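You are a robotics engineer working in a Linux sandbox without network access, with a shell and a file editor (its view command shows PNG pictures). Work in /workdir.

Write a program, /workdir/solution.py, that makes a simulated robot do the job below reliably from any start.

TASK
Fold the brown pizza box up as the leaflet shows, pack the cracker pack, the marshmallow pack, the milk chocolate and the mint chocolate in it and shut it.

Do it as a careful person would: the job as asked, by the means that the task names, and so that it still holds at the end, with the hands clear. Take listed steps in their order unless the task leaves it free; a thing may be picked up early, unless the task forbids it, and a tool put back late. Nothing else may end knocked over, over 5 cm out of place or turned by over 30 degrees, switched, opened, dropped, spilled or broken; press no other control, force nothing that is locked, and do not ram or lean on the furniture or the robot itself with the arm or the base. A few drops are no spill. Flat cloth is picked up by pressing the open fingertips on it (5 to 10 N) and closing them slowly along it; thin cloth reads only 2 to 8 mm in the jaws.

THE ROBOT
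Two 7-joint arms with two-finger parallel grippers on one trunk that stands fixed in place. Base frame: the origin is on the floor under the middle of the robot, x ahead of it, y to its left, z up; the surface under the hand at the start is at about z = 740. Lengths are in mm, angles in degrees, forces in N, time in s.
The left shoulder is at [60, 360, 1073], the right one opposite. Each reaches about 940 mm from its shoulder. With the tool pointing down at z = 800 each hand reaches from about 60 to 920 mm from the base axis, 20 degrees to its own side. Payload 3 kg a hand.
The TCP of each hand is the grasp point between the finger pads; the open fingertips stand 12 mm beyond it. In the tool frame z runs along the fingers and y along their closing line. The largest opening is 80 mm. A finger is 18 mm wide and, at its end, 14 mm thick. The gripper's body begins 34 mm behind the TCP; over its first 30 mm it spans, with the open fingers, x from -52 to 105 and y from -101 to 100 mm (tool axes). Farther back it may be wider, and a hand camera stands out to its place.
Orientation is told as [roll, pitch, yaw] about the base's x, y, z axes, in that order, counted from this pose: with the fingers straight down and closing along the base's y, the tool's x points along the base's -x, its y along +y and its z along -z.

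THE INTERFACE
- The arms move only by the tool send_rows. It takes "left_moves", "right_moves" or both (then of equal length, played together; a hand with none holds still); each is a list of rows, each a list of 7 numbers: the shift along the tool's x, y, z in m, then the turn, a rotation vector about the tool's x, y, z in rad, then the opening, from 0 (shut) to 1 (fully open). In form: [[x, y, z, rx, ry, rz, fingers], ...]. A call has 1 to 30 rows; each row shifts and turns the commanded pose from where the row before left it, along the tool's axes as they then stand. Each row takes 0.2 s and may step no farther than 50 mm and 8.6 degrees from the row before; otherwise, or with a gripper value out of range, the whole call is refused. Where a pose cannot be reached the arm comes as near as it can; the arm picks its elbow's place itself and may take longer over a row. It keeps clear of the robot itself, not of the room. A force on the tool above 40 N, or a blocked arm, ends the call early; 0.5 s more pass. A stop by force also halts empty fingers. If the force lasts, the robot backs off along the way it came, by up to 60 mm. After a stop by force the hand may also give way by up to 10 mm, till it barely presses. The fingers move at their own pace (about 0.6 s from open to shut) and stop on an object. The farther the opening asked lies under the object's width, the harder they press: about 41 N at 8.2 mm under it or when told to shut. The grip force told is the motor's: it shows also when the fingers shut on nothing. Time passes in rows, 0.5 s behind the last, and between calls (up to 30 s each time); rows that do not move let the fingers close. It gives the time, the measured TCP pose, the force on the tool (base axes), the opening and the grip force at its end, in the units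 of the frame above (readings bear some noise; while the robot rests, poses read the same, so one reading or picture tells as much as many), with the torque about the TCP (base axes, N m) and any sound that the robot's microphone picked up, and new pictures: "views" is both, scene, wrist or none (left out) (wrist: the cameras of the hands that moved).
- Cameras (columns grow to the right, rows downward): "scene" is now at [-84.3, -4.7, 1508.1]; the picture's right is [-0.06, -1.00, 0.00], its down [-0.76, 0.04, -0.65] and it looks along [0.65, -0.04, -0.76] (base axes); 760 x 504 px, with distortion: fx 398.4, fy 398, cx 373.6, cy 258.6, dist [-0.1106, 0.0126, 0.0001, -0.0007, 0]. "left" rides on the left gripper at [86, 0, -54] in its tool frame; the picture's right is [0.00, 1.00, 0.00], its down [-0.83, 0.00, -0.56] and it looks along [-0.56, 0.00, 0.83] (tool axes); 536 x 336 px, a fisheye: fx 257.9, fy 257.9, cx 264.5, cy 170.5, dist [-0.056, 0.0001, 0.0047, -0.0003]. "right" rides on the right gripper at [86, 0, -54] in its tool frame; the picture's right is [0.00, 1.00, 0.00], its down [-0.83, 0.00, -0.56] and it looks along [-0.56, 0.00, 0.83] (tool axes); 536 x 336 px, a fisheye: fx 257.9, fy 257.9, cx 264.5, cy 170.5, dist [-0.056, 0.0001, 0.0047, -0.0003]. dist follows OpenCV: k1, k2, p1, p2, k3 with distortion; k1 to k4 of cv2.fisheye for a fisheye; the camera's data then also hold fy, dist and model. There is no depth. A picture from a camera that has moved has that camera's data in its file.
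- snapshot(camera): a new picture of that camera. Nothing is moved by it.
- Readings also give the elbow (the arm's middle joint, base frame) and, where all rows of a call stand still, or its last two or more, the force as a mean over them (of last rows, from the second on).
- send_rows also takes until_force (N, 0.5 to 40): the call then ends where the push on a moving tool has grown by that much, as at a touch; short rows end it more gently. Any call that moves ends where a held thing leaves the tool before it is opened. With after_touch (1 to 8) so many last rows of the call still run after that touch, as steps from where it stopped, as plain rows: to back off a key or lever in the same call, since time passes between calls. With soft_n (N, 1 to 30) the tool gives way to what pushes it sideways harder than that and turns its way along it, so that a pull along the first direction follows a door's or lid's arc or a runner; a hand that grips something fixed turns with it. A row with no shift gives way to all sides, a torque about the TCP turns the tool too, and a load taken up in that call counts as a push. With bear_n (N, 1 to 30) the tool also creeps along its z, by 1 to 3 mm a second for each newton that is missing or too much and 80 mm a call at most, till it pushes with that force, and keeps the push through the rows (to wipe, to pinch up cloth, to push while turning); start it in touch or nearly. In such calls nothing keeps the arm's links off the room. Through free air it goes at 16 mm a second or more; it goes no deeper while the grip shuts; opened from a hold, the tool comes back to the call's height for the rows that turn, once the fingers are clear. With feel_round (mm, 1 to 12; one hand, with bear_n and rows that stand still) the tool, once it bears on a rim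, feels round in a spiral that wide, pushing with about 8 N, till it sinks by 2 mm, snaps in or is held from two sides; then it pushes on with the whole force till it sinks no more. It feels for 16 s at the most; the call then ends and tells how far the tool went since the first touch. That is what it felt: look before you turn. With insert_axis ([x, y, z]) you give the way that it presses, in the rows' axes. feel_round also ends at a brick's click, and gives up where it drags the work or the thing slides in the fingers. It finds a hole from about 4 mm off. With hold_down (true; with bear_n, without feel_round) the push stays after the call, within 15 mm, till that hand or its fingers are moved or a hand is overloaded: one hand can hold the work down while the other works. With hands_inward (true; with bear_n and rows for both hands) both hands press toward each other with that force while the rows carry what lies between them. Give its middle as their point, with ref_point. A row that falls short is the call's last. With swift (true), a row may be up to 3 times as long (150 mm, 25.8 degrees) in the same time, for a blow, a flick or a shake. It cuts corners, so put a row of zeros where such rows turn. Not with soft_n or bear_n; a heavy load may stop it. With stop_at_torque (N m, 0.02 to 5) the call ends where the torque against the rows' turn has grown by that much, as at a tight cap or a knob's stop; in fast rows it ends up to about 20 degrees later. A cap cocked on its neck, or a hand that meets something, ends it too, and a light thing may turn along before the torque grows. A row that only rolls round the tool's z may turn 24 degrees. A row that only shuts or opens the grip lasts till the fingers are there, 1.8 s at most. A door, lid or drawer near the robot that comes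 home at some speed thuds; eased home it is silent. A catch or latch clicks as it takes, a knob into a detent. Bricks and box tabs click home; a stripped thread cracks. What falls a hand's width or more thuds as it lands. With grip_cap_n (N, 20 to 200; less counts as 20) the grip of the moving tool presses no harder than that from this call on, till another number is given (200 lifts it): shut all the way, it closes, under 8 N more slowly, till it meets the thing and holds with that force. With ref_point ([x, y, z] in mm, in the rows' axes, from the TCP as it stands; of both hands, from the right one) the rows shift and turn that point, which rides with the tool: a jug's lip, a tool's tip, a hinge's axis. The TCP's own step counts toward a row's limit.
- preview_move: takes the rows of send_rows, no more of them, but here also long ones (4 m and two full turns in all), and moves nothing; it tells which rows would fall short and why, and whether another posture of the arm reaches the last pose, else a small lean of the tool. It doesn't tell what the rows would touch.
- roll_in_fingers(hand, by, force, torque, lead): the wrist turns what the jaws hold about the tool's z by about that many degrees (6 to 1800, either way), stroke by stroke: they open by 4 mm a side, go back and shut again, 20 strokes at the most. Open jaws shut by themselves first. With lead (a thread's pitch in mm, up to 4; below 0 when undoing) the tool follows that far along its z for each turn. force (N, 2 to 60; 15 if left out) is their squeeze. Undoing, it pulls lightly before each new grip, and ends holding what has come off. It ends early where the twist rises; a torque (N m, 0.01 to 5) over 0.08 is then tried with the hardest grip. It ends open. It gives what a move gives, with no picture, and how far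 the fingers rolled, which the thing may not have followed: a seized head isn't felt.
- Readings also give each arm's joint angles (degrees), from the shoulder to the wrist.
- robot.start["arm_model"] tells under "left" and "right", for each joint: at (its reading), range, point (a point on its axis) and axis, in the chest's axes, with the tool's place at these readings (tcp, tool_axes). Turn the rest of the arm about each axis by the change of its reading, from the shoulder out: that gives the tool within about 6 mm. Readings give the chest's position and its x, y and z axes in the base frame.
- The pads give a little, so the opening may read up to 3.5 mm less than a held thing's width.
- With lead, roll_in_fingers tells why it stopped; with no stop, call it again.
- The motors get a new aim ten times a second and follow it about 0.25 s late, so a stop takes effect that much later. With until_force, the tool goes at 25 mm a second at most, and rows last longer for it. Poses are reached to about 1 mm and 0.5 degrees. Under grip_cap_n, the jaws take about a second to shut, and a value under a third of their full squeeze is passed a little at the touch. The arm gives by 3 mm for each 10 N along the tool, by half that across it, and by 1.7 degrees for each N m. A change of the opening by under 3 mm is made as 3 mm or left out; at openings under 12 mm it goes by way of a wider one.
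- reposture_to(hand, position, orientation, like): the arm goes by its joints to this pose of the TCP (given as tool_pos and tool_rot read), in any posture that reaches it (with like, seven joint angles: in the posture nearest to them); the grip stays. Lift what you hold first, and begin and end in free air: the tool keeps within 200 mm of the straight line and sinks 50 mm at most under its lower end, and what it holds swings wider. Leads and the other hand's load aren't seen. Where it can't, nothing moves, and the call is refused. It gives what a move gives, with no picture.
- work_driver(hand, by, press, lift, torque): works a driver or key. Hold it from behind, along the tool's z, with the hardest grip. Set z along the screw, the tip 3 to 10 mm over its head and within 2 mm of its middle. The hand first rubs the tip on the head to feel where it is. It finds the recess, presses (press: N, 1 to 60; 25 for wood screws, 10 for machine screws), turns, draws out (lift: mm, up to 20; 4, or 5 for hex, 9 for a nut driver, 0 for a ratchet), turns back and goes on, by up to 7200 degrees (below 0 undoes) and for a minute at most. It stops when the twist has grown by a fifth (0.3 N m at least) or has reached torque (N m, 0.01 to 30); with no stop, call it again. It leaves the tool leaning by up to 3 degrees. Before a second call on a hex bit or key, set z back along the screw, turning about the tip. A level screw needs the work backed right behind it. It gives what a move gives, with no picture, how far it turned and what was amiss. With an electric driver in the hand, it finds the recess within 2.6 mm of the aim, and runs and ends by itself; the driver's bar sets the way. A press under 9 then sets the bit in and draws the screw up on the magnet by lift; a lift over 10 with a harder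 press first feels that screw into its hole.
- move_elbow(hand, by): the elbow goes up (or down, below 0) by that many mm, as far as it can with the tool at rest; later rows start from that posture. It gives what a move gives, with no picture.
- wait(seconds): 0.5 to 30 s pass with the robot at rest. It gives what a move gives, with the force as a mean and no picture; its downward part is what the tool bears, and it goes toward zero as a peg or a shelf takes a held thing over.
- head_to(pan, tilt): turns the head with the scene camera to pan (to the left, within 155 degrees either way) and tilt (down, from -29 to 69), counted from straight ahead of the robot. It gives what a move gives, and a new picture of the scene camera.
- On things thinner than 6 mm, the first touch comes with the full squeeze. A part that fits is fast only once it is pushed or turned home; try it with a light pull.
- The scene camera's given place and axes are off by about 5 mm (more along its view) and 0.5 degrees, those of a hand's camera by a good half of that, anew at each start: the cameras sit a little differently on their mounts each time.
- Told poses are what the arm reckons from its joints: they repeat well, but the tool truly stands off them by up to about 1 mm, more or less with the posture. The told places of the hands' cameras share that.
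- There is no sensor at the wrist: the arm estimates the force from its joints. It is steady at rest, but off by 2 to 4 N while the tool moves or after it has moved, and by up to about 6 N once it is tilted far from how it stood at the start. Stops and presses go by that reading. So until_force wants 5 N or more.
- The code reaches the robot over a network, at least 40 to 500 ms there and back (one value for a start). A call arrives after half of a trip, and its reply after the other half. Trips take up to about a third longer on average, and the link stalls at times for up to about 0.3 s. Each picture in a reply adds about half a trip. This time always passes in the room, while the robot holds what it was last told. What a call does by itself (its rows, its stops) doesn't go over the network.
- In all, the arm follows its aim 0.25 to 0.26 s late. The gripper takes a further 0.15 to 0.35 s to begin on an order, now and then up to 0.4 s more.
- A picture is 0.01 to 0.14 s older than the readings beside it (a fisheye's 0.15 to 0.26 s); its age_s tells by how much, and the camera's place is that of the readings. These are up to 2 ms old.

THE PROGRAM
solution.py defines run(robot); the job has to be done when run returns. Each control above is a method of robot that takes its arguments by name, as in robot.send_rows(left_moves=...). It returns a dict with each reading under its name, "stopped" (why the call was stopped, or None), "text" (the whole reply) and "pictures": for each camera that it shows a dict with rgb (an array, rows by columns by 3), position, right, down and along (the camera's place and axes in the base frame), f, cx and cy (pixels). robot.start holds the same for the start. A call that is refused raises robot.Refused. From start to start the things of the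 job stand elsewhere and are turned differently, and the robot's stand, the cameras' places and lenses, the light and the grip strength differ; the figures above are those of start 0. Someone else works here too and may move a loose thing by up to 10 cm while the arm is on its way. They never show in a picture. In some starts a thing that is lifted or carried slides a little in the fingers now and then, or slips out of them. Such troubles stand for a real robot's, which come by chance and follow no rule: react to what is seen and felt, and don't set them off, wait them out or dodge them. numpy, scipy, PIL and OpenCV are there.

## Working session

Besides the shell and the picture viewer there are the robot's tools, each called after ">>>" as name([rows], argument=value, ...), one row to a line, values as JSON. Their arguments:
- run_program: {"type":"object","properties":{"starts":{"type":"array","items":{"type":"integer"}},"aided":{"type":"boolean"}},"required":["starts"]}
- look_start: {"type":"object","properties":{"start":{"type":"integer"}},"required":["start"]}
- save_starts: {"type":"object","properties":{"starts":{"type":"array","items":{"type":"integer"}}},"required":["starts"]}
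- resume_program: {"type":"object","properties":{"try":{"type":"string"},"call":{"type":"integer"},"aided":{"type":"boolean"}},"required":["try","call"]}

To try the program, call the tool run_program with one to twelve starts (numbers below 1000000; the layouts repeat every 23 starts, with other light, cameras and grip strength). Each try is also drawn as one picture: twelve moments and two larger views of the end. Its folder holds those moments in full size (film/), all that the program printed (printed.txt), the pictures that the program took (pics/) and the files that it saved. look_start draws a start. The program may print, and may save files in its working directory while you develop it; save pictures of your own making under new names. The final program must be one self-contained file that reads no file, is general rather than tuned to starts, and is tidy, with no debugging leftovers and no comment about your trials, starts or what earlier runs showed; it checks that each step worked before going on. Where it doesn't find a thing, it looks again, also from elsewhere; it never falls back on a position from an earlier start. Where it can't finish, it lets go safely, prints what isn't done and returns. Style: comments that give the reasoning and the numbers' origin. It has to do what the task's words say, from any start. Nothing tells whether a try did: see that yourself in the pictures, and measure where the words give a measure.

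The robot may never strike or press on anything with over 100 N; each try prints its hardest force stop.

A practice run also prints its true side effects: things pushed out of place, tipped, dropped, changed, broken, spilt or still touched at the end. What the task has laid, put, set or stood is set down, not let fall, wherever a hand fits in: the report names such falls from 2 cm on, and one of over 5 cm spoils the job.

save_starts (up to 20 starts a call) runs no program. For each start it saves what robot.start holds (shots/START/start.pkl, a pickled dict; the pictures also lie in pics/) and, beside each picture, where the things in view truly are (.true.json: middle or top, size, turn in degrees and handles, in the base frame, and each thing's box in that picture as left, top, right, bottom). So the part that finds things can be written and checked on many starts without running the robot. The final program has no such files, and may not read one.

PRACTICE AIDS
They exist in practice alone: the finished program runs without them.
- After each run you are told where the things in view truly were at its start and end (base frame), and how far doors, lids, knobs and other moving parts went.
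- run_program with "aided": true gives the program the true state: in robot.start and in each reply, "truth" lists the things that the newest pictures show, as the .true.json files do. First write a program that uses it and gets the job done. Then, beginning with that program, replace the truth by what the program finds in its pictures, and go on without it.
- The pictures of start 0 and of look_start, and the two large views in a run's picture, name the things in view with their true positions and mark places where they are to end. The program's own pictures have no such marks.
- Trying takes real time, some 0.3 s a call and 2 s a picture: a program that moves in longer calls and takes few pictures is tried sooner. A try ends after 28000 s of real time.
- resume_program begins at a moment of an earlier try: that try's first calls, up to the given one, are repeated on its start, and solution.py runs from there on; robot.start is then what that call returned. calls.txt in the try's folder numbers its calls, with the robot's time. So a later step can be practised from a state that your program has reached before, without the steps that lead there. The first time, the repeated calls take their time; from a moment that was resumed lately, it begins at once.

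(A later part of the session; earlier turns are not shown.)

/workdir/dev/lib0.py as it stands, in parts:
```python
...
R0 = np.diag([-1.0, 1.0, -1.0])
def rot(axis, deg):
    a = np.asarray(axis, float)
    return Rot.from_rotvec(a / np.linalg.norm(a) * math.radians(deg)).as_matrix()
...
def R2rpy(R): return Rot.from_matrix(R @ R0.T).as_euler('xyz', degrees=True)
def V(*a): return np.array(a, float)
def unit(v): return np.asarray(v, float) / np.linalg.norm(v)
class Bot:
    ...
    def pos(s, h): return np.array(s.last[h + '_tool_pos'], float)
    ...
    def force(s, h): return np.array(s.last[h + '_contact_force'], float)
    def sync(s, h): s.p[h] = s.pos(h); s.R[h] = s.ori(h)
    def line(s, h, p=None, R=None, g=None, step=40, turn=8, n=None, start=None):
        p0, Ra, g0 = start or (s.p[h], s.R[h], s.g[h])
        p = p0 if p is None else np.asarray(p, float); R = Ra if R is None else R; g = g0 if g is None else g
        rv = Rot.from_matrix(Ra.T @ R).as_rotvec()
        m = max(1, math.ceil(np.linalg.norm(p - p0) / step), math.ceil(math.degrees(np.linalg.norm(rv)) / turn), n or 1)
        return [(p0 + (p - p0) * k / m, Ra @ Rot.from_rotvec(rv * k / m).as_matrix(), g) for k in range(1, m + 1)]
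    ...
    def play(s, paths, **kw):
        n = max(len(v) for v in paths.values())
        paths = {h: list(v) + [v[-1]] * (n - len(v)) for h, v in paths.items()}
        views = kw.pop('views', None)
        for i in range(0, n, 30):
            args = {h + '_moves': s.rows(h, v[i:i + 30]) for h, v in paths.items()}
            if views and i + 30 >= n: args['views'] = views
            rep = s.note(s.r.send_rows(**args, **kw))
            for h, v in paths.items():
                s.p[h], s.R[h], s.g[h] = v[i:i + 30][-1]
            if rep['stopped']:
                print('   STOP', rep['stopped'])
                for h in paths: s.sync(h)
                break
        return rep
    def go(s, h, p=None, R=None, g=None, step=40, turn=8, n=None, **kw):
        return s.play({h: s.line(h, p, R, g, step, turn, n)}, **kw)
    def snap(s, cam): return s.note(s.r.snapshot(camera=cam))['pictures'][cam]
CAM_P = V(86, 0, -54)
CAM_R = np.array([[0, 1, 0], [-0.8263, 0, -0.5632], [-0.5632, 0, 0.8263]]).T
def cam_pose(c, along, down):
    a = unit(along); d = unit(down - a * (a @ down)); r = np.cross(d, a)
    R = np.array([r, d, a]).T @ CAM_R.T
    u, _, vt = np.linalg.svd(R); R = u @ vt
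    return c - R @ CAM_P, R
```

View /tmp/a.png

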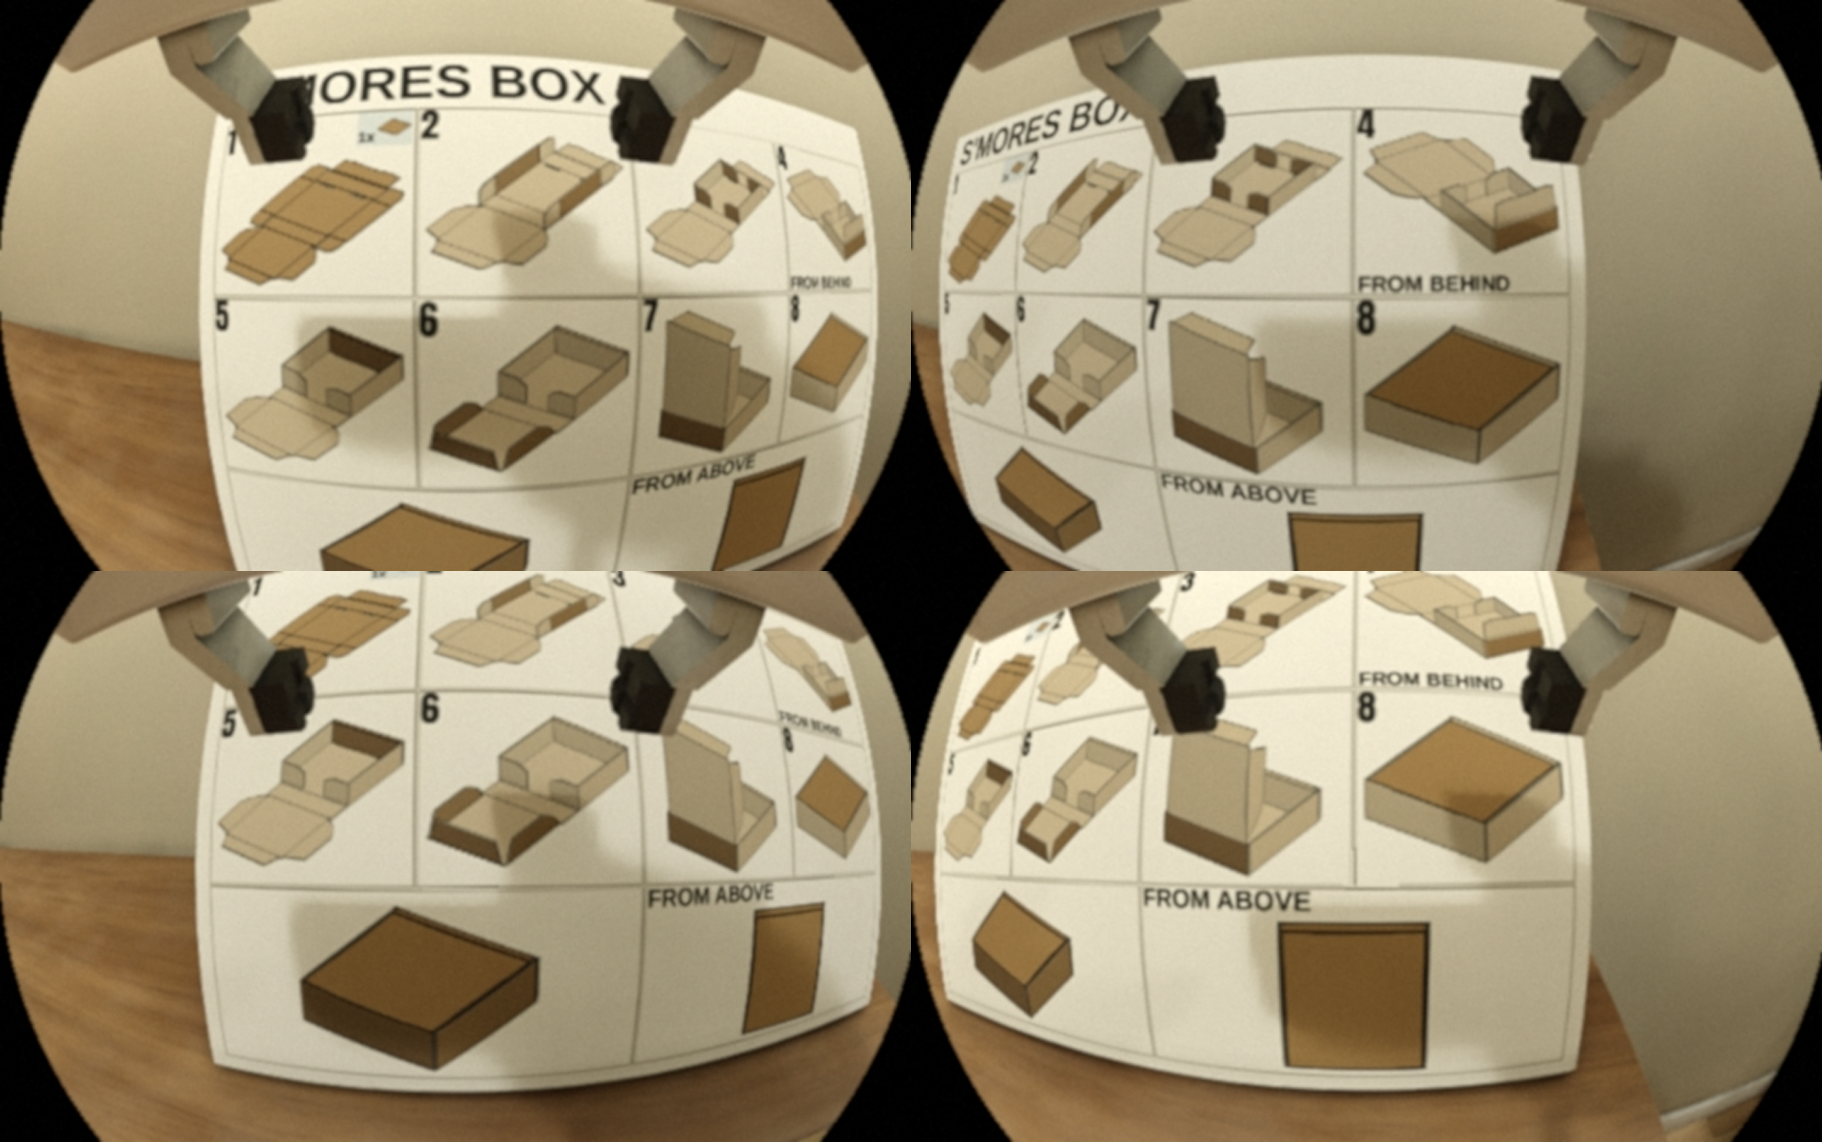

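```bash
cd /workdir/dev && cat > viz.py <<'EOF'
import json, numpy as np, cv2, math
from scipy.spatial.transform import Rotation as Rot
def load(path):
    d=json.load(open(path.replace('.png','.json')))
    for k in ('position','right','down','along','dist'): d[k]=np.array(d[k],float)
    d['rgb']=cv2.imread(path)[:,:,::-1].copy(); return d
def project(c,P):
    q=(np.asarray(P,float)-c['position'])@np.array([c['right'],c['down'],c['along']]).T
    k=c['dist']
    if c['model']=='fisheye':
        r=np.hypot(q[...,0],q[...,1])+1e-9; t=np.arctan2(r,q[...,2]); t2=t*t
        s=t*(1+t2*(k[0]+t2*(k[1]+t2*(k[2]+t2*k[3]))))/r
        x,y=q[...,0]*s,q[...,1]*s
    else:
        a,b=q[...,0]/q[...,2],q[...,1]/q[...,2]; r2=a*a+b*b
        s=1+r2*(k[0]+r2*(k[1]+r2*k[4]))
        x=a*s+2*k[2]*a*b+k[3]*(r2+2*a*a); y=b*s+k[2]*(r2+2*b*b)+2*k[3]*a*b
    return np.stack([c['f']*x+c['cx'],c['fy']*y+c['cy']],-1)
def rect(c,o,yaw,xr,yr,z,s=3):
    xs=np.arange(xr[0],xr[1],1/s); ys=np.arange(yr[1],yr[0],-1/s)
    gx,gy=np.meshgrid(xs,ys); a=math.radians(yaw)
    P=np.stack([o[0]+gx*math.cos(a)-gy*math.sin(a),o[1]+gx*math.sin(a)+gy*math.cos(a),np.full_like(gx,z)],-1)
    uv=project(c,P).astype(np.float32)
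    return cv2.remap(c['rgb'],uv[...,0],uv[...,1],cv2.INTER_CUBIC)
def grid(im,xr,yr,s,st=20):
    im=im.copy()
    for x in range(int(math.ceil(xr[0]/st)*st),int(xr[1]),st):
        u=int((x-xr[0])*s); cv2.line(im,(u,0),(u,8),(0,255,255),1); cv2.putText(im,str(x),(u-10,20),0,0.35,(0,255,255))
        for y in range(int(math.ceil(yr[0]/st)*st),int(yr[1]),st):
            v=int((yr[1]-y)*s); cv2.drawMarker(im,(u,v),(0,255,255),cv2.MARKER_CROSS,4)
    for y in range(int(math.ceil(yr[0]/st)*st),int(yr[1]),st):
        v=int((yr[1]-y)*s); cv2.putText(im,str(y),(2,v+4),0,0.35,(0,255,255))
    return im
def save(p,im): cv2.imwrite(p,im[:,:,::-1])
EOF
python3 -c "
from viz import *
d='/workdir/runs/003_start0/pics/'
rows=[]
for (a,b,yr) in [(24,28,(220,350)),(17,21,(80,220)),(10,14,(-50,80)),(3,7,(-210,-50))]:
    rows.append(np.hstack([rect(load(d+f'{a:03d}_right.png'),(485,-107),-136.1,(-150,0),yr,743),rect(load(d+f'{b:03d}_right.png'),(485,-107),-136.1,(0,150),yr,743)]))
save('/tmp/a.png',grid(np.vstack(rows),(-150,150),(-210,350),3))
"
```

```text
(no output)
```

View /tmp/a.png

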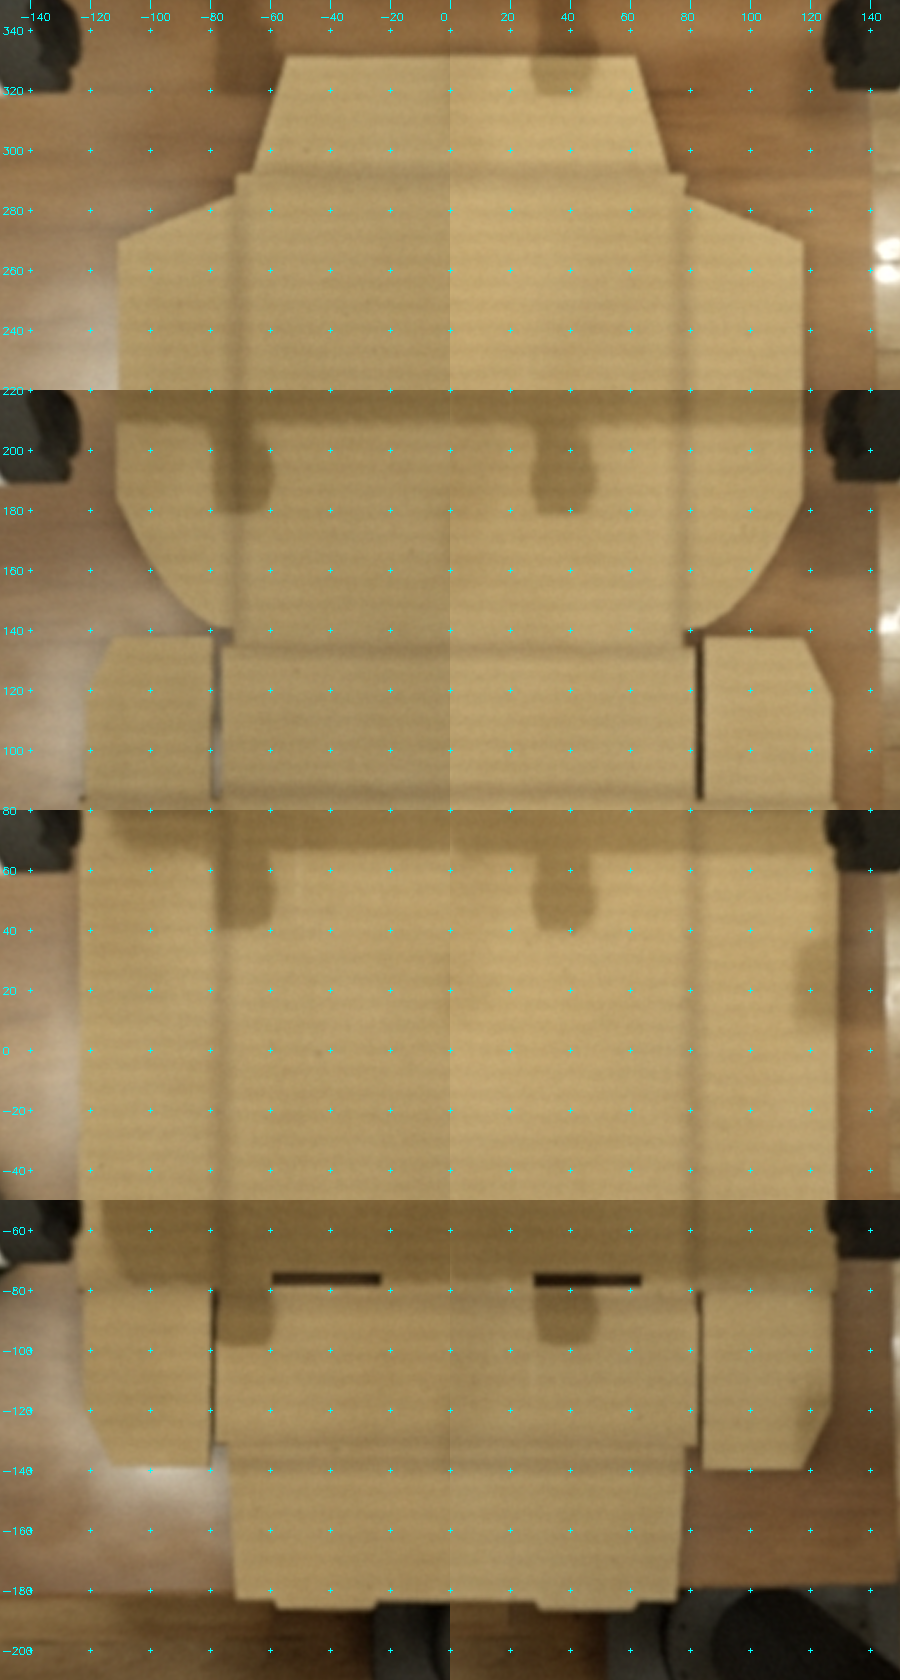

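```bash
cd /workdir/dev
cat > e2.py <<'EOF'
def run(robot):
    b = Bot(robot)
    T = V(520, -60, 1000)
    b.go('right', T, R0)
    p, R = cam_pose(T + V(0, 190, -20), V(0, -1, 0.1), V(0, 0, 1))
    print(p, R2rpy(R))
    p, R = cam_pose(T + V(0, 190, -20), V(0, -1, 0.1), V(0, 0, -1))
    print(p, R2rpy(R))
    R = rot(X, -50) @ rot(Z, -90) @ R0
    p = T + V(0, 170, 0) - R @ CAM_P
    print(R @ CAM_R[:, 2], p)
    b.go('left', b.p['left'] + V(0, 0, 60), R)
    rep = b.go('left', p, R); print(b.pos('left'), rep['left_joint angles'])
    for yaw, g in ((0, 1), (90, 1), (90, 0.3), (90, 0), (-90, 0.5)):
        b.go('right', T, rot(Z, yaw) @ R0, g); robot.wait(seconds=1); b.snap('left'); b.snap('scene')
        print(b.pos('right'), b.last['right_tool_rot'], b.last['right_opening'])
    print(robot.preview_move(right_moves=[[0, 0, -0.5, 0, 0, 0, 1], [0.9, 0, 0, 0, 0, 0, 1]]))
EOF
cat lib0.py e2.py > ../solution.py
```

```text
(no output)
```

>>> run_program(starts=[17])

```text
start 17: the program ran to its end; ended at 26 s after 24 calls; force stops 3, the hardest at 48 N; side effects: none; picture: runs/004_start17/film.png
truly, at the start (base frame, mm): brown pizza box middle [447.0, -141.0, 741.0], turned -92.0 degrees; cracker pack middle [753.0, 64.0, 751.0], turned 23.0 degrees; brown pizza box inside top [449.0, -141.0, 743.0], turned -92.0 degrees; marshmallow pack middle [484.0, 157.0, 752.0], turned -56.0 degrees; milk chocolate middle [607.0, 43.0, 748.0], turned -151.0 degrees; mint chocolate middle [442.0, 52.0, 748.0], turned -12.0 degrees; brown pizza box right side middle [443.0, -244.0, 741.0], turned to 0.0 degrees (shut 90.0, open 0.0); brown pizza box right back ear middle [550.0, -248.0, 741.0], turned to 0.0 degrees (shut 90.0, open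 0.0); brown pizza box back wall middle [555.0, -145.0, 741.0], turned to -0.0 degrees (shut 90.0, open 0.0); brown pizza box right front ear middle [333.0, -239.0, 741.0], turned to -0.0 degrees (shut 90.0, open 0.0); brown pizza box front wall middle [339.0, -136.0, 741.0], turned to -0.0 degrees (shut 90.0, open 0.0); brown pizza box right lid wing middle [657.0, -243.0, 741.0], turned to 0.0 degrees (shut 90.0, open 0.0); brown pizza box wall top middle [311.0, -135.0, 741.0], turned to -0.0 degrees (shut 90.0, open 0.0); brown pizza box left side middle [451.0, -38.0, 741.0], turned to 0.0 degrees (shut 90.0, open 0.0); brown pizza box lid middle [658.0, -150.0, 741.0], turned to 0.0 degrees (shut 90.0, open 0.0); brown pizza box inner wall middle [285.0, -134.0, 741.0], turned to -0.0 degrees (shut 90.0, open 0.0)
truly, at the end (base frame, mm): brown pizza box middle [447.0, -141.0, 741.0], turned -92.0 degrees; cracker pack middle [753.0, 64.0, 751.0], turned 23.0 degrees; brown pizza box inside top [449.0, -141.0, 743.0], turned -92.0 degrees; marshmallow pack middle [484.0, 157.0, 752.0], turned -56.0 degrees; milk chocolate middle [607.0, 43.0, 748.0], turned -151.0 degrees; mint chocolate middle [442.0, 52.0, 748.0], turned -12.0 degrees; brown pizza box left back ear middle [559.0, -43.0, 741.0], turned to 0.0 degrees (shut 90.0, open 0.0); brown pizza box left side middle [451.0, -38.0, 741.0], turned to 0.0 degrees (shut 90.0, open 0.0); brown pizza box back wall middle [555.0, -145.0, 741.0], turned to -0.0 degrees (shut 90.0, open 0.0); brown pizza box left lid wing middle [665.0, -57.0, 741.0], turned to 0.0 degrees (shut 90.0, open 0.0); brown pizza box lid middle [658.0, -150.0, 741.0], turned to 0.0 degrees (shut 90.0, open 0.0); brown pizza box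 left front ear middle [342.0, -33.0, 741.0], turned to -0.0 degrees (shut 90.0, open 0.0); brown pizza box right back ear middle [550.0, -248.0, 741.0], turned to 0.0 degrees (shut 90.0, open 0.0); brown pizza box front wall middle [339.0, -136.0, 741.0], turned to -0.0 degrees (shut 90.0, open 0.0); brown pizza box right side middle [443.0, -244.0, 741.0], turned to 0.0 degrees (shut 90.0, open 0.0); brown pizza box wall top middle [311.0, -135.0, 741.0], turned to -0.0 degrees (shut 90.0, open 0.0)
truly, parts that move: brown pizza box right side turns from 90 (shut) to 0 (open) degrees: 0 at the start, 0 to 0 on the way, 0 at the end; brown pizza box right back ear turns from 90 (shut) to 0 (open) degrees: 0 at the start, 0 to 0 on the way, 0 at the end; brown pizza box back wall turns from 90 (shut) to 0 (open) degrees: -0 at the start, -0 to -0 on the way, -0 at the end; brown pizza box right front ear turns from 90 (shut) to 0 (open) degrees: -0 at the start, -0 to -0 on the way, -0 at the end; brown pizza box front wall turns from 90 (shut) to 0 (open) degrees: -0 at the start, -0 to -0 on the way, -0 at the end; brown pizza box right lid wing turns from 90 (shut) to 0 (open) degrees: 0 at the start, 0 to 0 on the way, 0 at the end; brown pizza box wall top turns from 90 (shut) to 0 (open) degrees: -0 at the start, -0 to -0 on the way, -0 at the end; brown pizza box left side turns from 90 (shut) to 0 (open) degrees: 0 at the start, 0 to 0 on the way, 0 at the end
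[ 520.    41.4 1029.7] [ -0.  -61.4 -90. ]
[520.   33.4 948.8] [180.  50. -90.]
[ 0.  -1.  -0.1] [ 520.    13.4 1031.2]
[ 526.5   24.9 1039.1] [20.3, 1.3, 6.4, 130.0, 72.6, 47.7, -114.7]
[518.4 -69.1 991.2] [1.7, -1.0, 1.2] 80.1
   STOP stopped in row 4 (left hand): the force on the tool passed its limit at 40 N (the readings are from after the stop) (hand on the other arm); the commanded pose is now the measured one
[524.2 -68.1 992.8] [2.6, 0.9, 18.2] 80.1
   STOP stopped in row 5 (right hand): the force on the tool passed its limit at 40 N (the readings are from after the stop); the commanded pose is now the measured one
[532.  -66.8 995.7] [2.3, 1.9, 35.0] 23.8
[ 520.   -60.9 1000.5] [-0.4, 0.2, 90.3] 0.0
   STOP stopped in row 9 (left hand): the force on the tool passed its limit at 48 N (the readings are from after the stop) (hand on the other arm); the commanded pose is now the measured one
[ 519.7  -60.5 1001.6] [0.7, -1.2, 26.4] 40.0
{'stopped': None, 'text': 'right hand would fall short: row 1, 2 (row 1: the arm is stretched; short by 59.0 mm and 0.0 degrees; another posture of the arm reaches the last pose)', 'right hand would fall short': 'row 1, 2 (row 1: the arm is stretched; short by 59.0 mm and 0.0 degrees; another posture of the arm reaches the last pose)', 'pictures': {}}
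```

```bash
cd /workdir/runs/004_start17/pics && ls *.png && python3 -c "
import cv2,numpy as np,glob
fs=sorted(glob.glob('*_left.png'))[1:]
def L(n): return cv2.resize(cv2.imread(n)[::-1,::-1],None,fx=1.6,fy=1.6,interpolation=cv2.INTER_CUBIC)
cv2.imwrite('/tmp/a.png',np.vstack([np.hstack([L(fs[0]),L(fs[2])]),np.hstack([L(fs[3]),L(fs[4])])]))
"
```

```text
000_left.png
000_right.png
000_scene.png
007_left.png
008_scene.png
011_left.png
012_scene.png
015_left.png
016_scene.png
019_left.png
020_scene.png
024_left.png
025_scene.png
```

View /tmp/a.png

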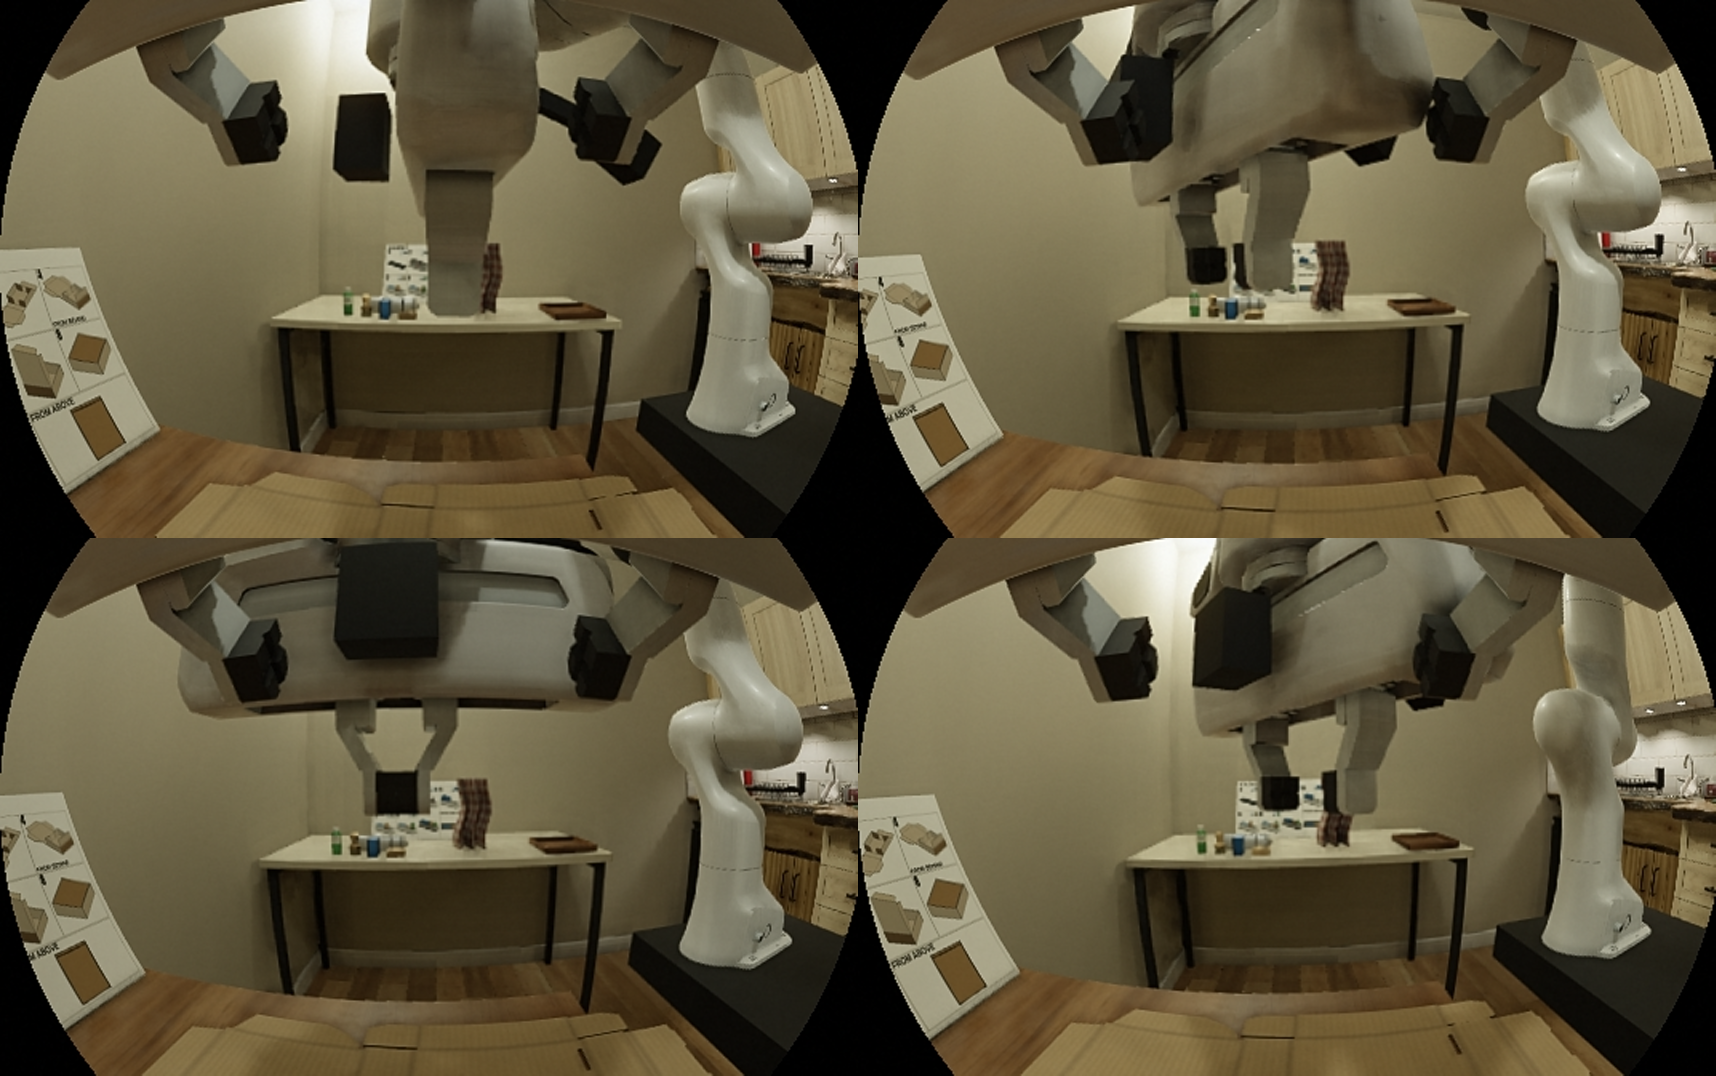

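View /workdir/runs/004_start17/film.png

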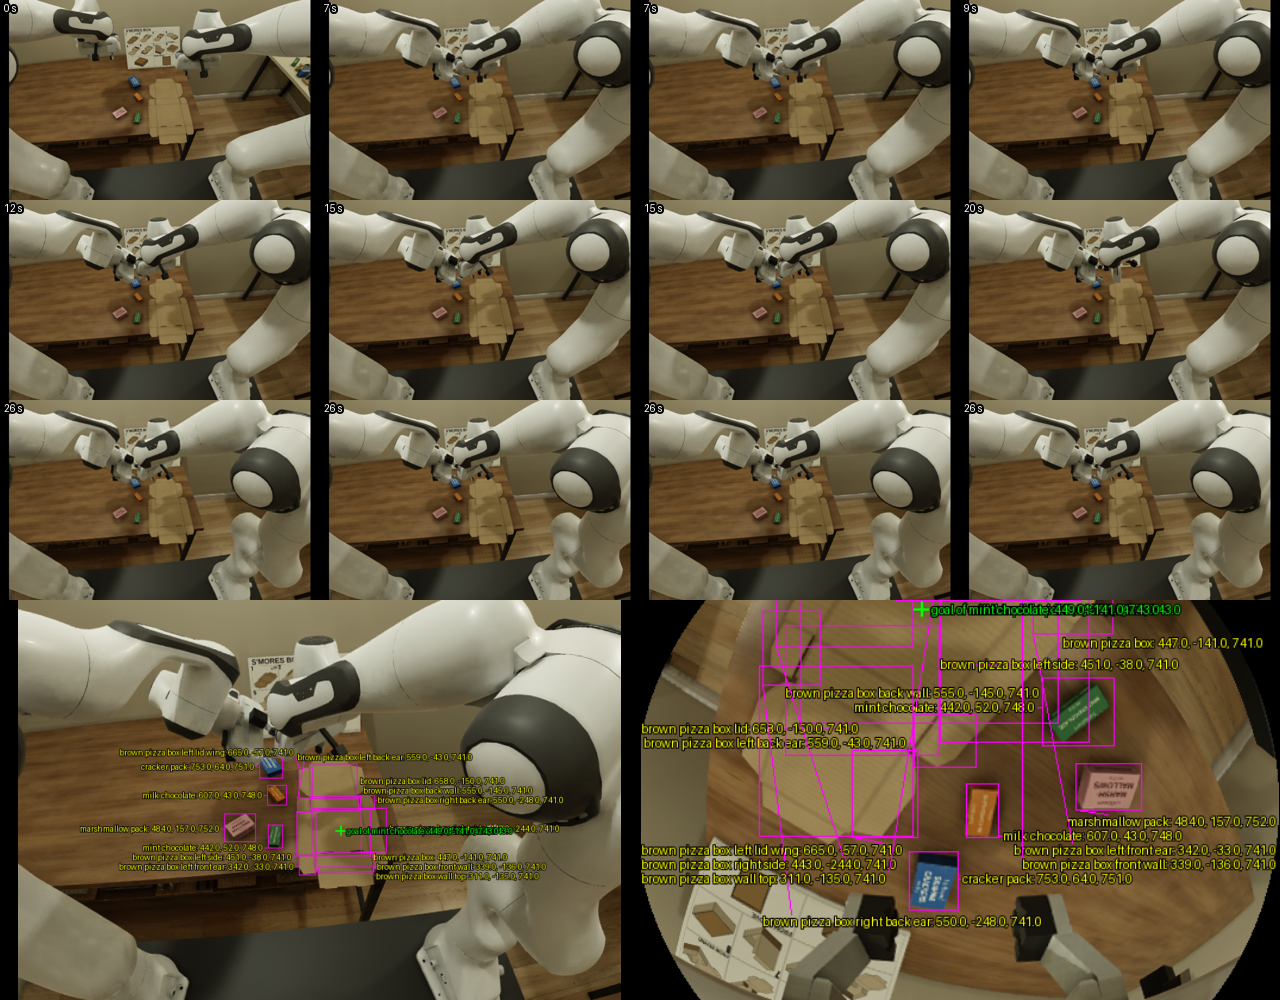

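```bash
cd /workdir/dev
cat >> lib0.py <<'EOF'
def tool(z, x):
    z = unit(z); x = unit(x - z * (z @ x)); return np.array([x, np.cross(z, x), z]).T
def angles(b, *cams):
    b.truth = {}
    for c in cams or ('scene',): b.snap(c)
    out = {k: v['now'] for k, v in b.truth.items() if 'now' in v and abs(v['now']) > 0.5}
    bx = b.truth.get('brown pizza box')
    print('    T', round(b.last['time_s']), out, bx and (bx['centre'], bx['yaw'], bx['tilt']))
def touch(b, h, depth=15, f=6):
    rep = b.go(h, b.p[h] - Z * depth, step=2, until_force=f)
    print('   touch', h, b.pos(h), b.force(h), bool(rep['stopped']))
    return rep
EOF
sed -i "s/print('   STOP', rep\['stopped'\])/print('   STOP', rep['stopped'][:110])/" lib0.py
cat > e3.py <<'EOF'
def run(robot):
    b = Bot(robot)
    c = V(447, -141, 740); B = rot(Z, -92.3); ex, ey = B[:, 0], B[:, 1]
    W = lambda x, y, z: c + B @ V(x, y, z)
    b.play({'left': b.line('left', W(-30, 200, 100), tool(-Z, -ex), 0), 'right': b.line('right', W(142, -20, 100), tool(-Z, ex), 0)})
    b.go('left', W(-30, 200, 22)); touch(b, 'left')
    rep = b.go('left', n=5, bear_n=12, hold_down=True); b.sync('left'); print(b.pos('left'), b.force('left'))
    b.go('right', W(142, -20, 20)); touch(b, 'right')
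    z0 = b.pos('right')[2]
    b.go('right', W(142, -20, z0 - 740 + 1.0), n=3); print(b.pos('right'), b.force('right'))
    angles(b, 'right')
    zt = z0 - 740 + 1.0
    rep = b.go('right', W(126.5 + 9 - 4, -20, zt), step=0.5, until_force=5); print(B.T @ (b.pos('right') - c), b.force('right'))
    q = B.T @ (b.p['right'] - c); L = 47.5
    angles(b, 'right')
    def arc(t0, t1):
        return [(W(q[0] + L * (math.cos(math.radians(t)) - 1), -20, q[2] + L * math.sin(math.radians(t))), b.R['right'], 0) for t in np.linspace(t0, t1, 8)[1:]]
    for t in (0, 15, 30):
        b.play({'right': arc(t, t + 15)}); print(t + 15, B.T @ (b.pos('right') - c), b.force('right')); angles(b, 'right')
    for x in (105, 90.5, 80, 70, 60):
        b.go('right', W(x, -20, 12 + 32), step=3); print(x, b.force('right')); angles(b, 'right')
        b.go('right', W(140, -20, 12 + 32), step=10); angles(b, 'right')
        b.go('right', W(140, -20, 12 + 20), step=10)
    robot.wait(seconds=20); angles(b, 'right', 'scene')
EOF
cat lib0.py e3.py > ../solution.py
```

```text
(no output)
```

>>> run_program(starts=[17], aided=true)

```text
start 17: the program ran to its end; ended at 80 s after 44 calls; force stops 0; side effects: smores lid is still touched; picture: runs/005_start17/film.png
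truly, at the start (base frame, mm): brown pizza box middle [447.0, -141.0, 741.0], turned -92.0 degrees; cracker pack middle [753.0, 64.0, 751.0], turned 23.0 degrees; brown pizza box inside top [449.0, -141.0, 743.0], turned -92.0 degrees; marshmallow pack middle [484.0, 157.0, 752.0], turned -56.0 degrees; milk chocolate middle [607.0, 43.0, 748.0], turned -151.0 degrees; mint chocolate middle [442.0, 52.0, 748.0], turned -12.0 degrees; brown pizza box right side middle [443.0, -244.0, 741.0], turned to 0.0 degrees (shut 90.0, open 0.0); brown pizza box right back ear middle [550.0, -248.0, 741.0], turned to 0.0 degrees (shut 90.0, open 0.0); brown pizza box back wall middle [555.0, -145.0, 741.0], turned to -0.0 degrees (shut 90.0, open 0.0); brown pizza box right front ear middle [333.0, -239.0, 741.0], turned to -0.0 degrees (shut 90.0, open 0.0); brown pizza box front wall middle [339.0, -136.0, 741.0], turned to -0.0 degrees (shut 90.0, open 0.0); brown pizza box right lid wing middle [657.0, -243.0, 741.0], turned to 0.0 degrees (shut 90.0, open 0.0); brown pizza box wall top middle [311.0, -135.0, 741.0], turned to -0.0 degrees (shut 90.0, open 0.0); brown pizza box left side middle [451.0, -38.0, 741.0], turned to 0.0 degrees (shut 90.0, open 0.0); brown pizza box lid middle [658.0, -150.0, 741.0], turned to 0.0 degrees (shut 90.0, open 0.0); brown pizza box inner wall middle [285.0, -134.0, 741.0], turned to -0.0 degrees (shut 90.0, open 0.0)
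truly, at the end (base frame, mm): brown pizza box middle [450.0, -117.0, 742.0], turned -99.0 degrees; cracker pack middle [753.0, 64.0, 751.0], turned 23.0 degrees; brown pizza box inside top [451.0, -117.0, 743.0], turned -99.0 degrees; marshmallow pack middle [484.0, 157.0, 752.0], turned -56.0 degrees; milk chocolate middle [607.0, 43.0, 748.0], turned -151.0 degrees; mint chocolate middle [442.0, 52.0, 748.0], turned -12.0 degrees; brown pizza box lid middle [658.0, -149.0, 741.0], turned to 0.2 degrees (shut 90.0, open 0.0); brown pizza box left lid wing middle [676.0, -58.0, 742.0], turned to 0.1 degrees (shut 90.0, open 0.0); brown pizza box right side middle [434.0, -219.0, 742.0], turned to 0.8 degrees (shut 90.0, open 0.0); brown pizza box back wall middle [557.0, -134.0, 742.0], turned to -0.2 degrees (shut 90.0, open 0.0); brown pizza box lid flap middle [756.0, -165.0, 742.0], turned to 0.1 degrees (shut 90.0, open 0.0); brown pizza box left back ear middle [572.0, -32.0, 742.0], turned to 0.9 degrees (shut 90.0, open 0.0); brown pizza box right lid wing middle [647.0, -242.0, 742.0], turned to 0.1 degrees (shut 90.0, open 0.0); brown pizza box right front ear middle [325.0, -202.0, 742.0], turned to -0.1 degrees (shut 90.0, open 0.0); brown pizza box right back ear middle [540.0, -235.0, 742.0], turned to 0.9 degrees (shut 90.0, open 0.0); brown pizza box front wall middle [343.0, -100.0, 742.0], turned to -0.2 degrees (shut 90.0, open 0.0)
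truly, parts that move: brown pizza box right side turns from 90 (shut) to 0 (open) degrees: 0 at the start, 0 to 4.2 on the way, 0.8 at the end; brown pizza box right back ear turns from 90 (shut) to 0 (open) degrees: 0 at the start, 0 to 3.5 on the way, 0.9 at the end; brown pizza box back wall turns from 90 (shut) to 0 (open) degrees: -0 at the start, -0.2 to 3.3 on the way, -0.2 at the end; brown pizza box right front ear turns from 90 (shut) to 0 (open) degrees: -0 at the start, -0.2 to -0 on the way, -0.1 at the end; brown pizza box front wall turns from 90 (shut) to 0 (open) degrees: -0 at the start, -0.3 to -0 on the way, -0.2 at the end; brown pizza box right lid wing turns from 90 (shut) to 0 (open) degrees: 0 at the start, 0 to 0.1 on the way, 0.1 at the end; brown pizza box wall top turns from 90 (shut) to 0 (open) degrees: -0 at the start, -0 to -0 on the way, -0 at the end; brown pizza box left side turns from 90 (shut) to 0 (open) degrees: 0 at the start, 0 to 0 on the way, 0 at the end
   STOP stopped in row 6 (left hand): the force on the tool changed by as much as was asked; the commanded pose now li
   touch left [ 648.2 -119.7  755.2] [-0.2  3.1  2.2] True
[ 648.5 -120.   755. ] [-1.8  3.8 11.3]
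   STOP stopped in row 6 (right hand): the force on the tool changed by as much as was asked; the commanded pose now l
   touch right [ 421.5 -281.5  752.4] [-1.3 -0.8  0.2] True
[ 421.1 -282.4  752.8] [-1.5 -0.9  0.1]
    T 12 {} ([448.0, -142.0, 742.0], -92.0, 0)
[133.1 -20.9  12.8] [-2.6 -3.7 -1.3]
    T 17 {} ([449.0, -139.0, 742.0], -93.0, 0)
15 [130.6 -21.   24.7] [-2.2 -3.2 -1.5]
    T 19 {'lid': 3.9, 'right side': 1.4, 'left back ear': 0.8, 'right back ear': 0.7} ([449.0, -136.0, 751.0], -94.0, 4)
30 [125.9 -21.2  36.6] [-3.8 -4.7 -1.2]
    T 21 {'lid': 7.3, 'right side': 2.6, 'back wall': 1.9, 'left back ear': 2.4, 'right back ear': 2.2} ([450.0, -132.0, 761.0], -95.0, 9)
45 [119.5 -21.5  46.5] [-4.  -4.7 -1.3]
    T 23 {'lid': 9.9, 'right side': 4.2, 'back wall': 3.3, 'left back ear': 3.8, 'right back ear': 3.5} ([452.0, -126.0, 769.0], -96.0, 13)
105 [ 0.3  0.7 -1.5]
    T 25 {'right side': 0.8, 'left back ear': 1.0, 'right back ear': 1.0} ([450.0, -116.0, 742.0], -99.0, 0)
    T 26 {'right side': 0.8, 'left back ear': 1.0, 'right back ear': 1.0} ([450.0, -117.0, 742.0], -99.0, 0)
90.5 [-1.4 -0.4 -2.8]
    T 31 {'right side': 0.8, 'left back ear': 0.9, 'right back ear': 1.0} ([450.0, -117.0, 742.0], -99.0, 0)
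    T 33 {'right side': 0.8, 'left back ear': 0.9, 'right back ear': 1.0} ([450.0, -117.0, 742.0], -99.0, 0)
80 [-0.3 -1.9 -0.4]
    T 39 {'right side': 0.8, 'left back ear': 0.9, 'right back ear': 1.0} ([450.0, -117.0, 742.0], -99.0, 0)
    T 40 {'right side': 0.8, 'left back ear': 0.9, 'right back ear': 1.0} ([450.0, -117.0, 742.0], -99.0, 0)
70 [ 0.6 -1.2 -0.4]
    T 47 {'right side': 0.8, 'left back ear': 0.9, 'right back ear': 1.0} ([450.0, -117.0, 742.0], -99.0, 0)
    T 49 {'right side': 0.8, 'left back ear': 0.9, 'right back ear': 1.0} ([450.0, -117.0, 742.0], -99.0, 0)
60 [-0.4 -0.9 -2. ]
    T 56 {'right side': 0.8, 'left back ear': 0.9, 'right back ear': 0.9} ([450.0, -117.0, 742.0], -99.0, 0)
    T 58 {'right side': 0.8, 'left back ear': 0.9, 'right back ear': 0.9} ([450.0, -117.0, 742.0], -99.0, 0)
    T 60 {'right side': 0.8, 'left back ear': 0.9, 'right back ear': 0.9} ([450.0, -117.0, 742.0], -99.0, 0)
```

```bash
cd /workdir; cat $(ls -d runs/* | tail -1)/printed.txt
```

```text
   STOP stopped in row 6 (left hand): the force on the tool changed by as much as was asked; the commanded pose now li
   touch left [ 648.2 -119.7  755.2] [-0.2  3.1  2.2] True
[ 648.5 -120.   755. ] [-1.8  3.8 11.3]
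   STOP stopped in row 6 (right hand): the force on the tool changed by as much as was asked; the commanded pose now l
   touch right [ 421.5 -281.5  752.4] [-1.3 -0.8  0.2] True
[ 421.1 -282.4  752.8] [-1.5 -0.9  0.1]
    T 12 {} ([448.0, -142.0, 742.0], -92.0, 0)
[133.1 -20.9  12.8] [-2.6 -3.7 -1.3]
    T 17 {} ([449.0, -139.0, 742.0], -93.0, 0)
15 [130.6 -21.   24.7] [-2.2 -3.2 -1.5]
    T 19 {'lid': 3.9, 'right side': 1.4, 'left back ear': 0.8, 'right back ear': 0.7} ([449.0, -136.0, 751.0], -94.0, 4)
30 [125.9 -21.2  36.6] [-3.8 -4.7 -1.2]
    T 21 {'lid': 7.3, 'right side': 2.6, 'back wall': 1.9, 'left back ear': 2.4, 'right back ear': 2.2} ([450.0, -132.0, 761.0], -95.0, 9)
45 [119.5 -21.5  46.5] [-4.  -4.7 -1.3]
    T 23 {'lid': 9.9, 'right side': 4.2, 'back wall': 3.3, 'left back ear': 3.8, 'right back ear': 3.5} ([452.0, -126.0, 769.0], -96.0, 13)
105 [ 0.3  0.7 -1.5]
    T 25 {'right side': 0.8, 'left back ear': 1.0, 'right back ear': 1.0} ([450.0, -116.0, 742.0], -99.0, 0)
    T 26 {'right side': 0.8, 'left back ear': 1.0, 'right back ear': 1.0} ([450.0, -117.0, 742.0], -99.0, 0)
90.5 [-1.4 -0.4 -2.8]
    T 31 {'right side': 0.8, 'left back ear': 0.9, 'right back ear': 1.0} ([450.0, -117.0, 742.0], -99.0, 0)
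    T 33 {'right side': 0.8, 'left back ear': 0.9, 'right back ear': 1.0} ([450.0, -117.0, 742.0], -99.0, 0)
80 [-0.3 -1.9 -0.4]
    T 39 {'right side': 0.8, 'left back ear': 0.9, 'right back ear': 1.0} ([450.0, -117.0, 742.0], -99.0, 0)
    T 40 {'right side': 0.8, 'left back ear': 0.9, 'right back ear': 1.0} ([450.0, -117.0, 742.0], -99.0, 0)
70 [ 0.6 -1.2 -0.4]
    T 47 {'right side': 0.8, 'left back ear': 0.9, 'right back ear': 1.0} ([450.0, -117.0, 742.0], -99.0, 0)
    T 49 {'right side': 0.8, 'left back ear': 0.9, 'right back ear': 1.0} ([450.0, -117.0, 742.0], -99.0, 0)
60 [-0.4 -0.9 -2. ]
    T 56 {'right side': 0.8, 'left back ear': 0.9, 'right back ear': 0.9} ([450.0, -117.0, 742.0], -99.0, 0)
    T 58 {'right side': 0.8, 'left back ear': 0.9, 'right back ear': 0.9} ([450.0, -117.0, 742.0], -99.0, 0)
    T 60 {'right side': 0.8, 'left back ear': 0.9, 'right back ear': 0.9} ([450.0, -117.0, 742.0], -99.0, 0)
```

```bash
cd /workdir/dev
cat > e4.py <<'EOF'
def run(robot):
    b = Bot(robot); h = 'right'
    c = V(447.5, -141.3, 740); B = rot(Z, -92.3); ex, ey = B[:, 0], B[:, 1]
    W = lambda x, y, z: c + B @ V(x, y, z)
    H = W(79, 0, 0); n = ex; a = -ey
    def pose(al, w, u, z):
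        """inner finger: lowest corner height z, outer corner at u"""
        s, k = math.sin(math.radians(al)), math.cos(math.radians(al))
        e = n * k + Z * s; f = n * s - Z * k
        corner = H + n * u + Z * (z - min(0, 14 * s))
        return corner + e * (w / 2 + 14) - f * 12, tool(f, a), w / 80
    def rep(t): print(t, B.T @ (b.pos(h) - c), B.T @ b.force(h), b.last[h + '_opening'], b.last[h + '_grip_force'])
    b.go(h, *pose(-3, 42, -5.5, 30)); b.go(h, *pose(-3, 42, -5.5, 8), step=8); rep('above')
    b.go(h, *pose(-3, 42, -5.5, 0), step=2); rep('down')
    b.go(h, *pose(-3, 36, -2.5, 0), n=5); rep('shut'); angles(b, h)
    b.play({h: [pose(al, 36, -2.5, 0) for al in np.linspace(-3, 15, 7)]}); rep('15'); angles(b, h)
    b.play({h: [pose(al, 36, -2.5, 0) for al in np.linspace(15, 30, 7)]}); rep('30'); angles(b, h)
    b.go(h, *pose(30, 50, -2.5, 12), n=5); angles(b, h)
    b.go(h, *pose(0, 70, -20, 12), n=5); angles(b, h)
EOF
cat lib0.py e4.py > ../solution.py
```

```text
(no output)
```

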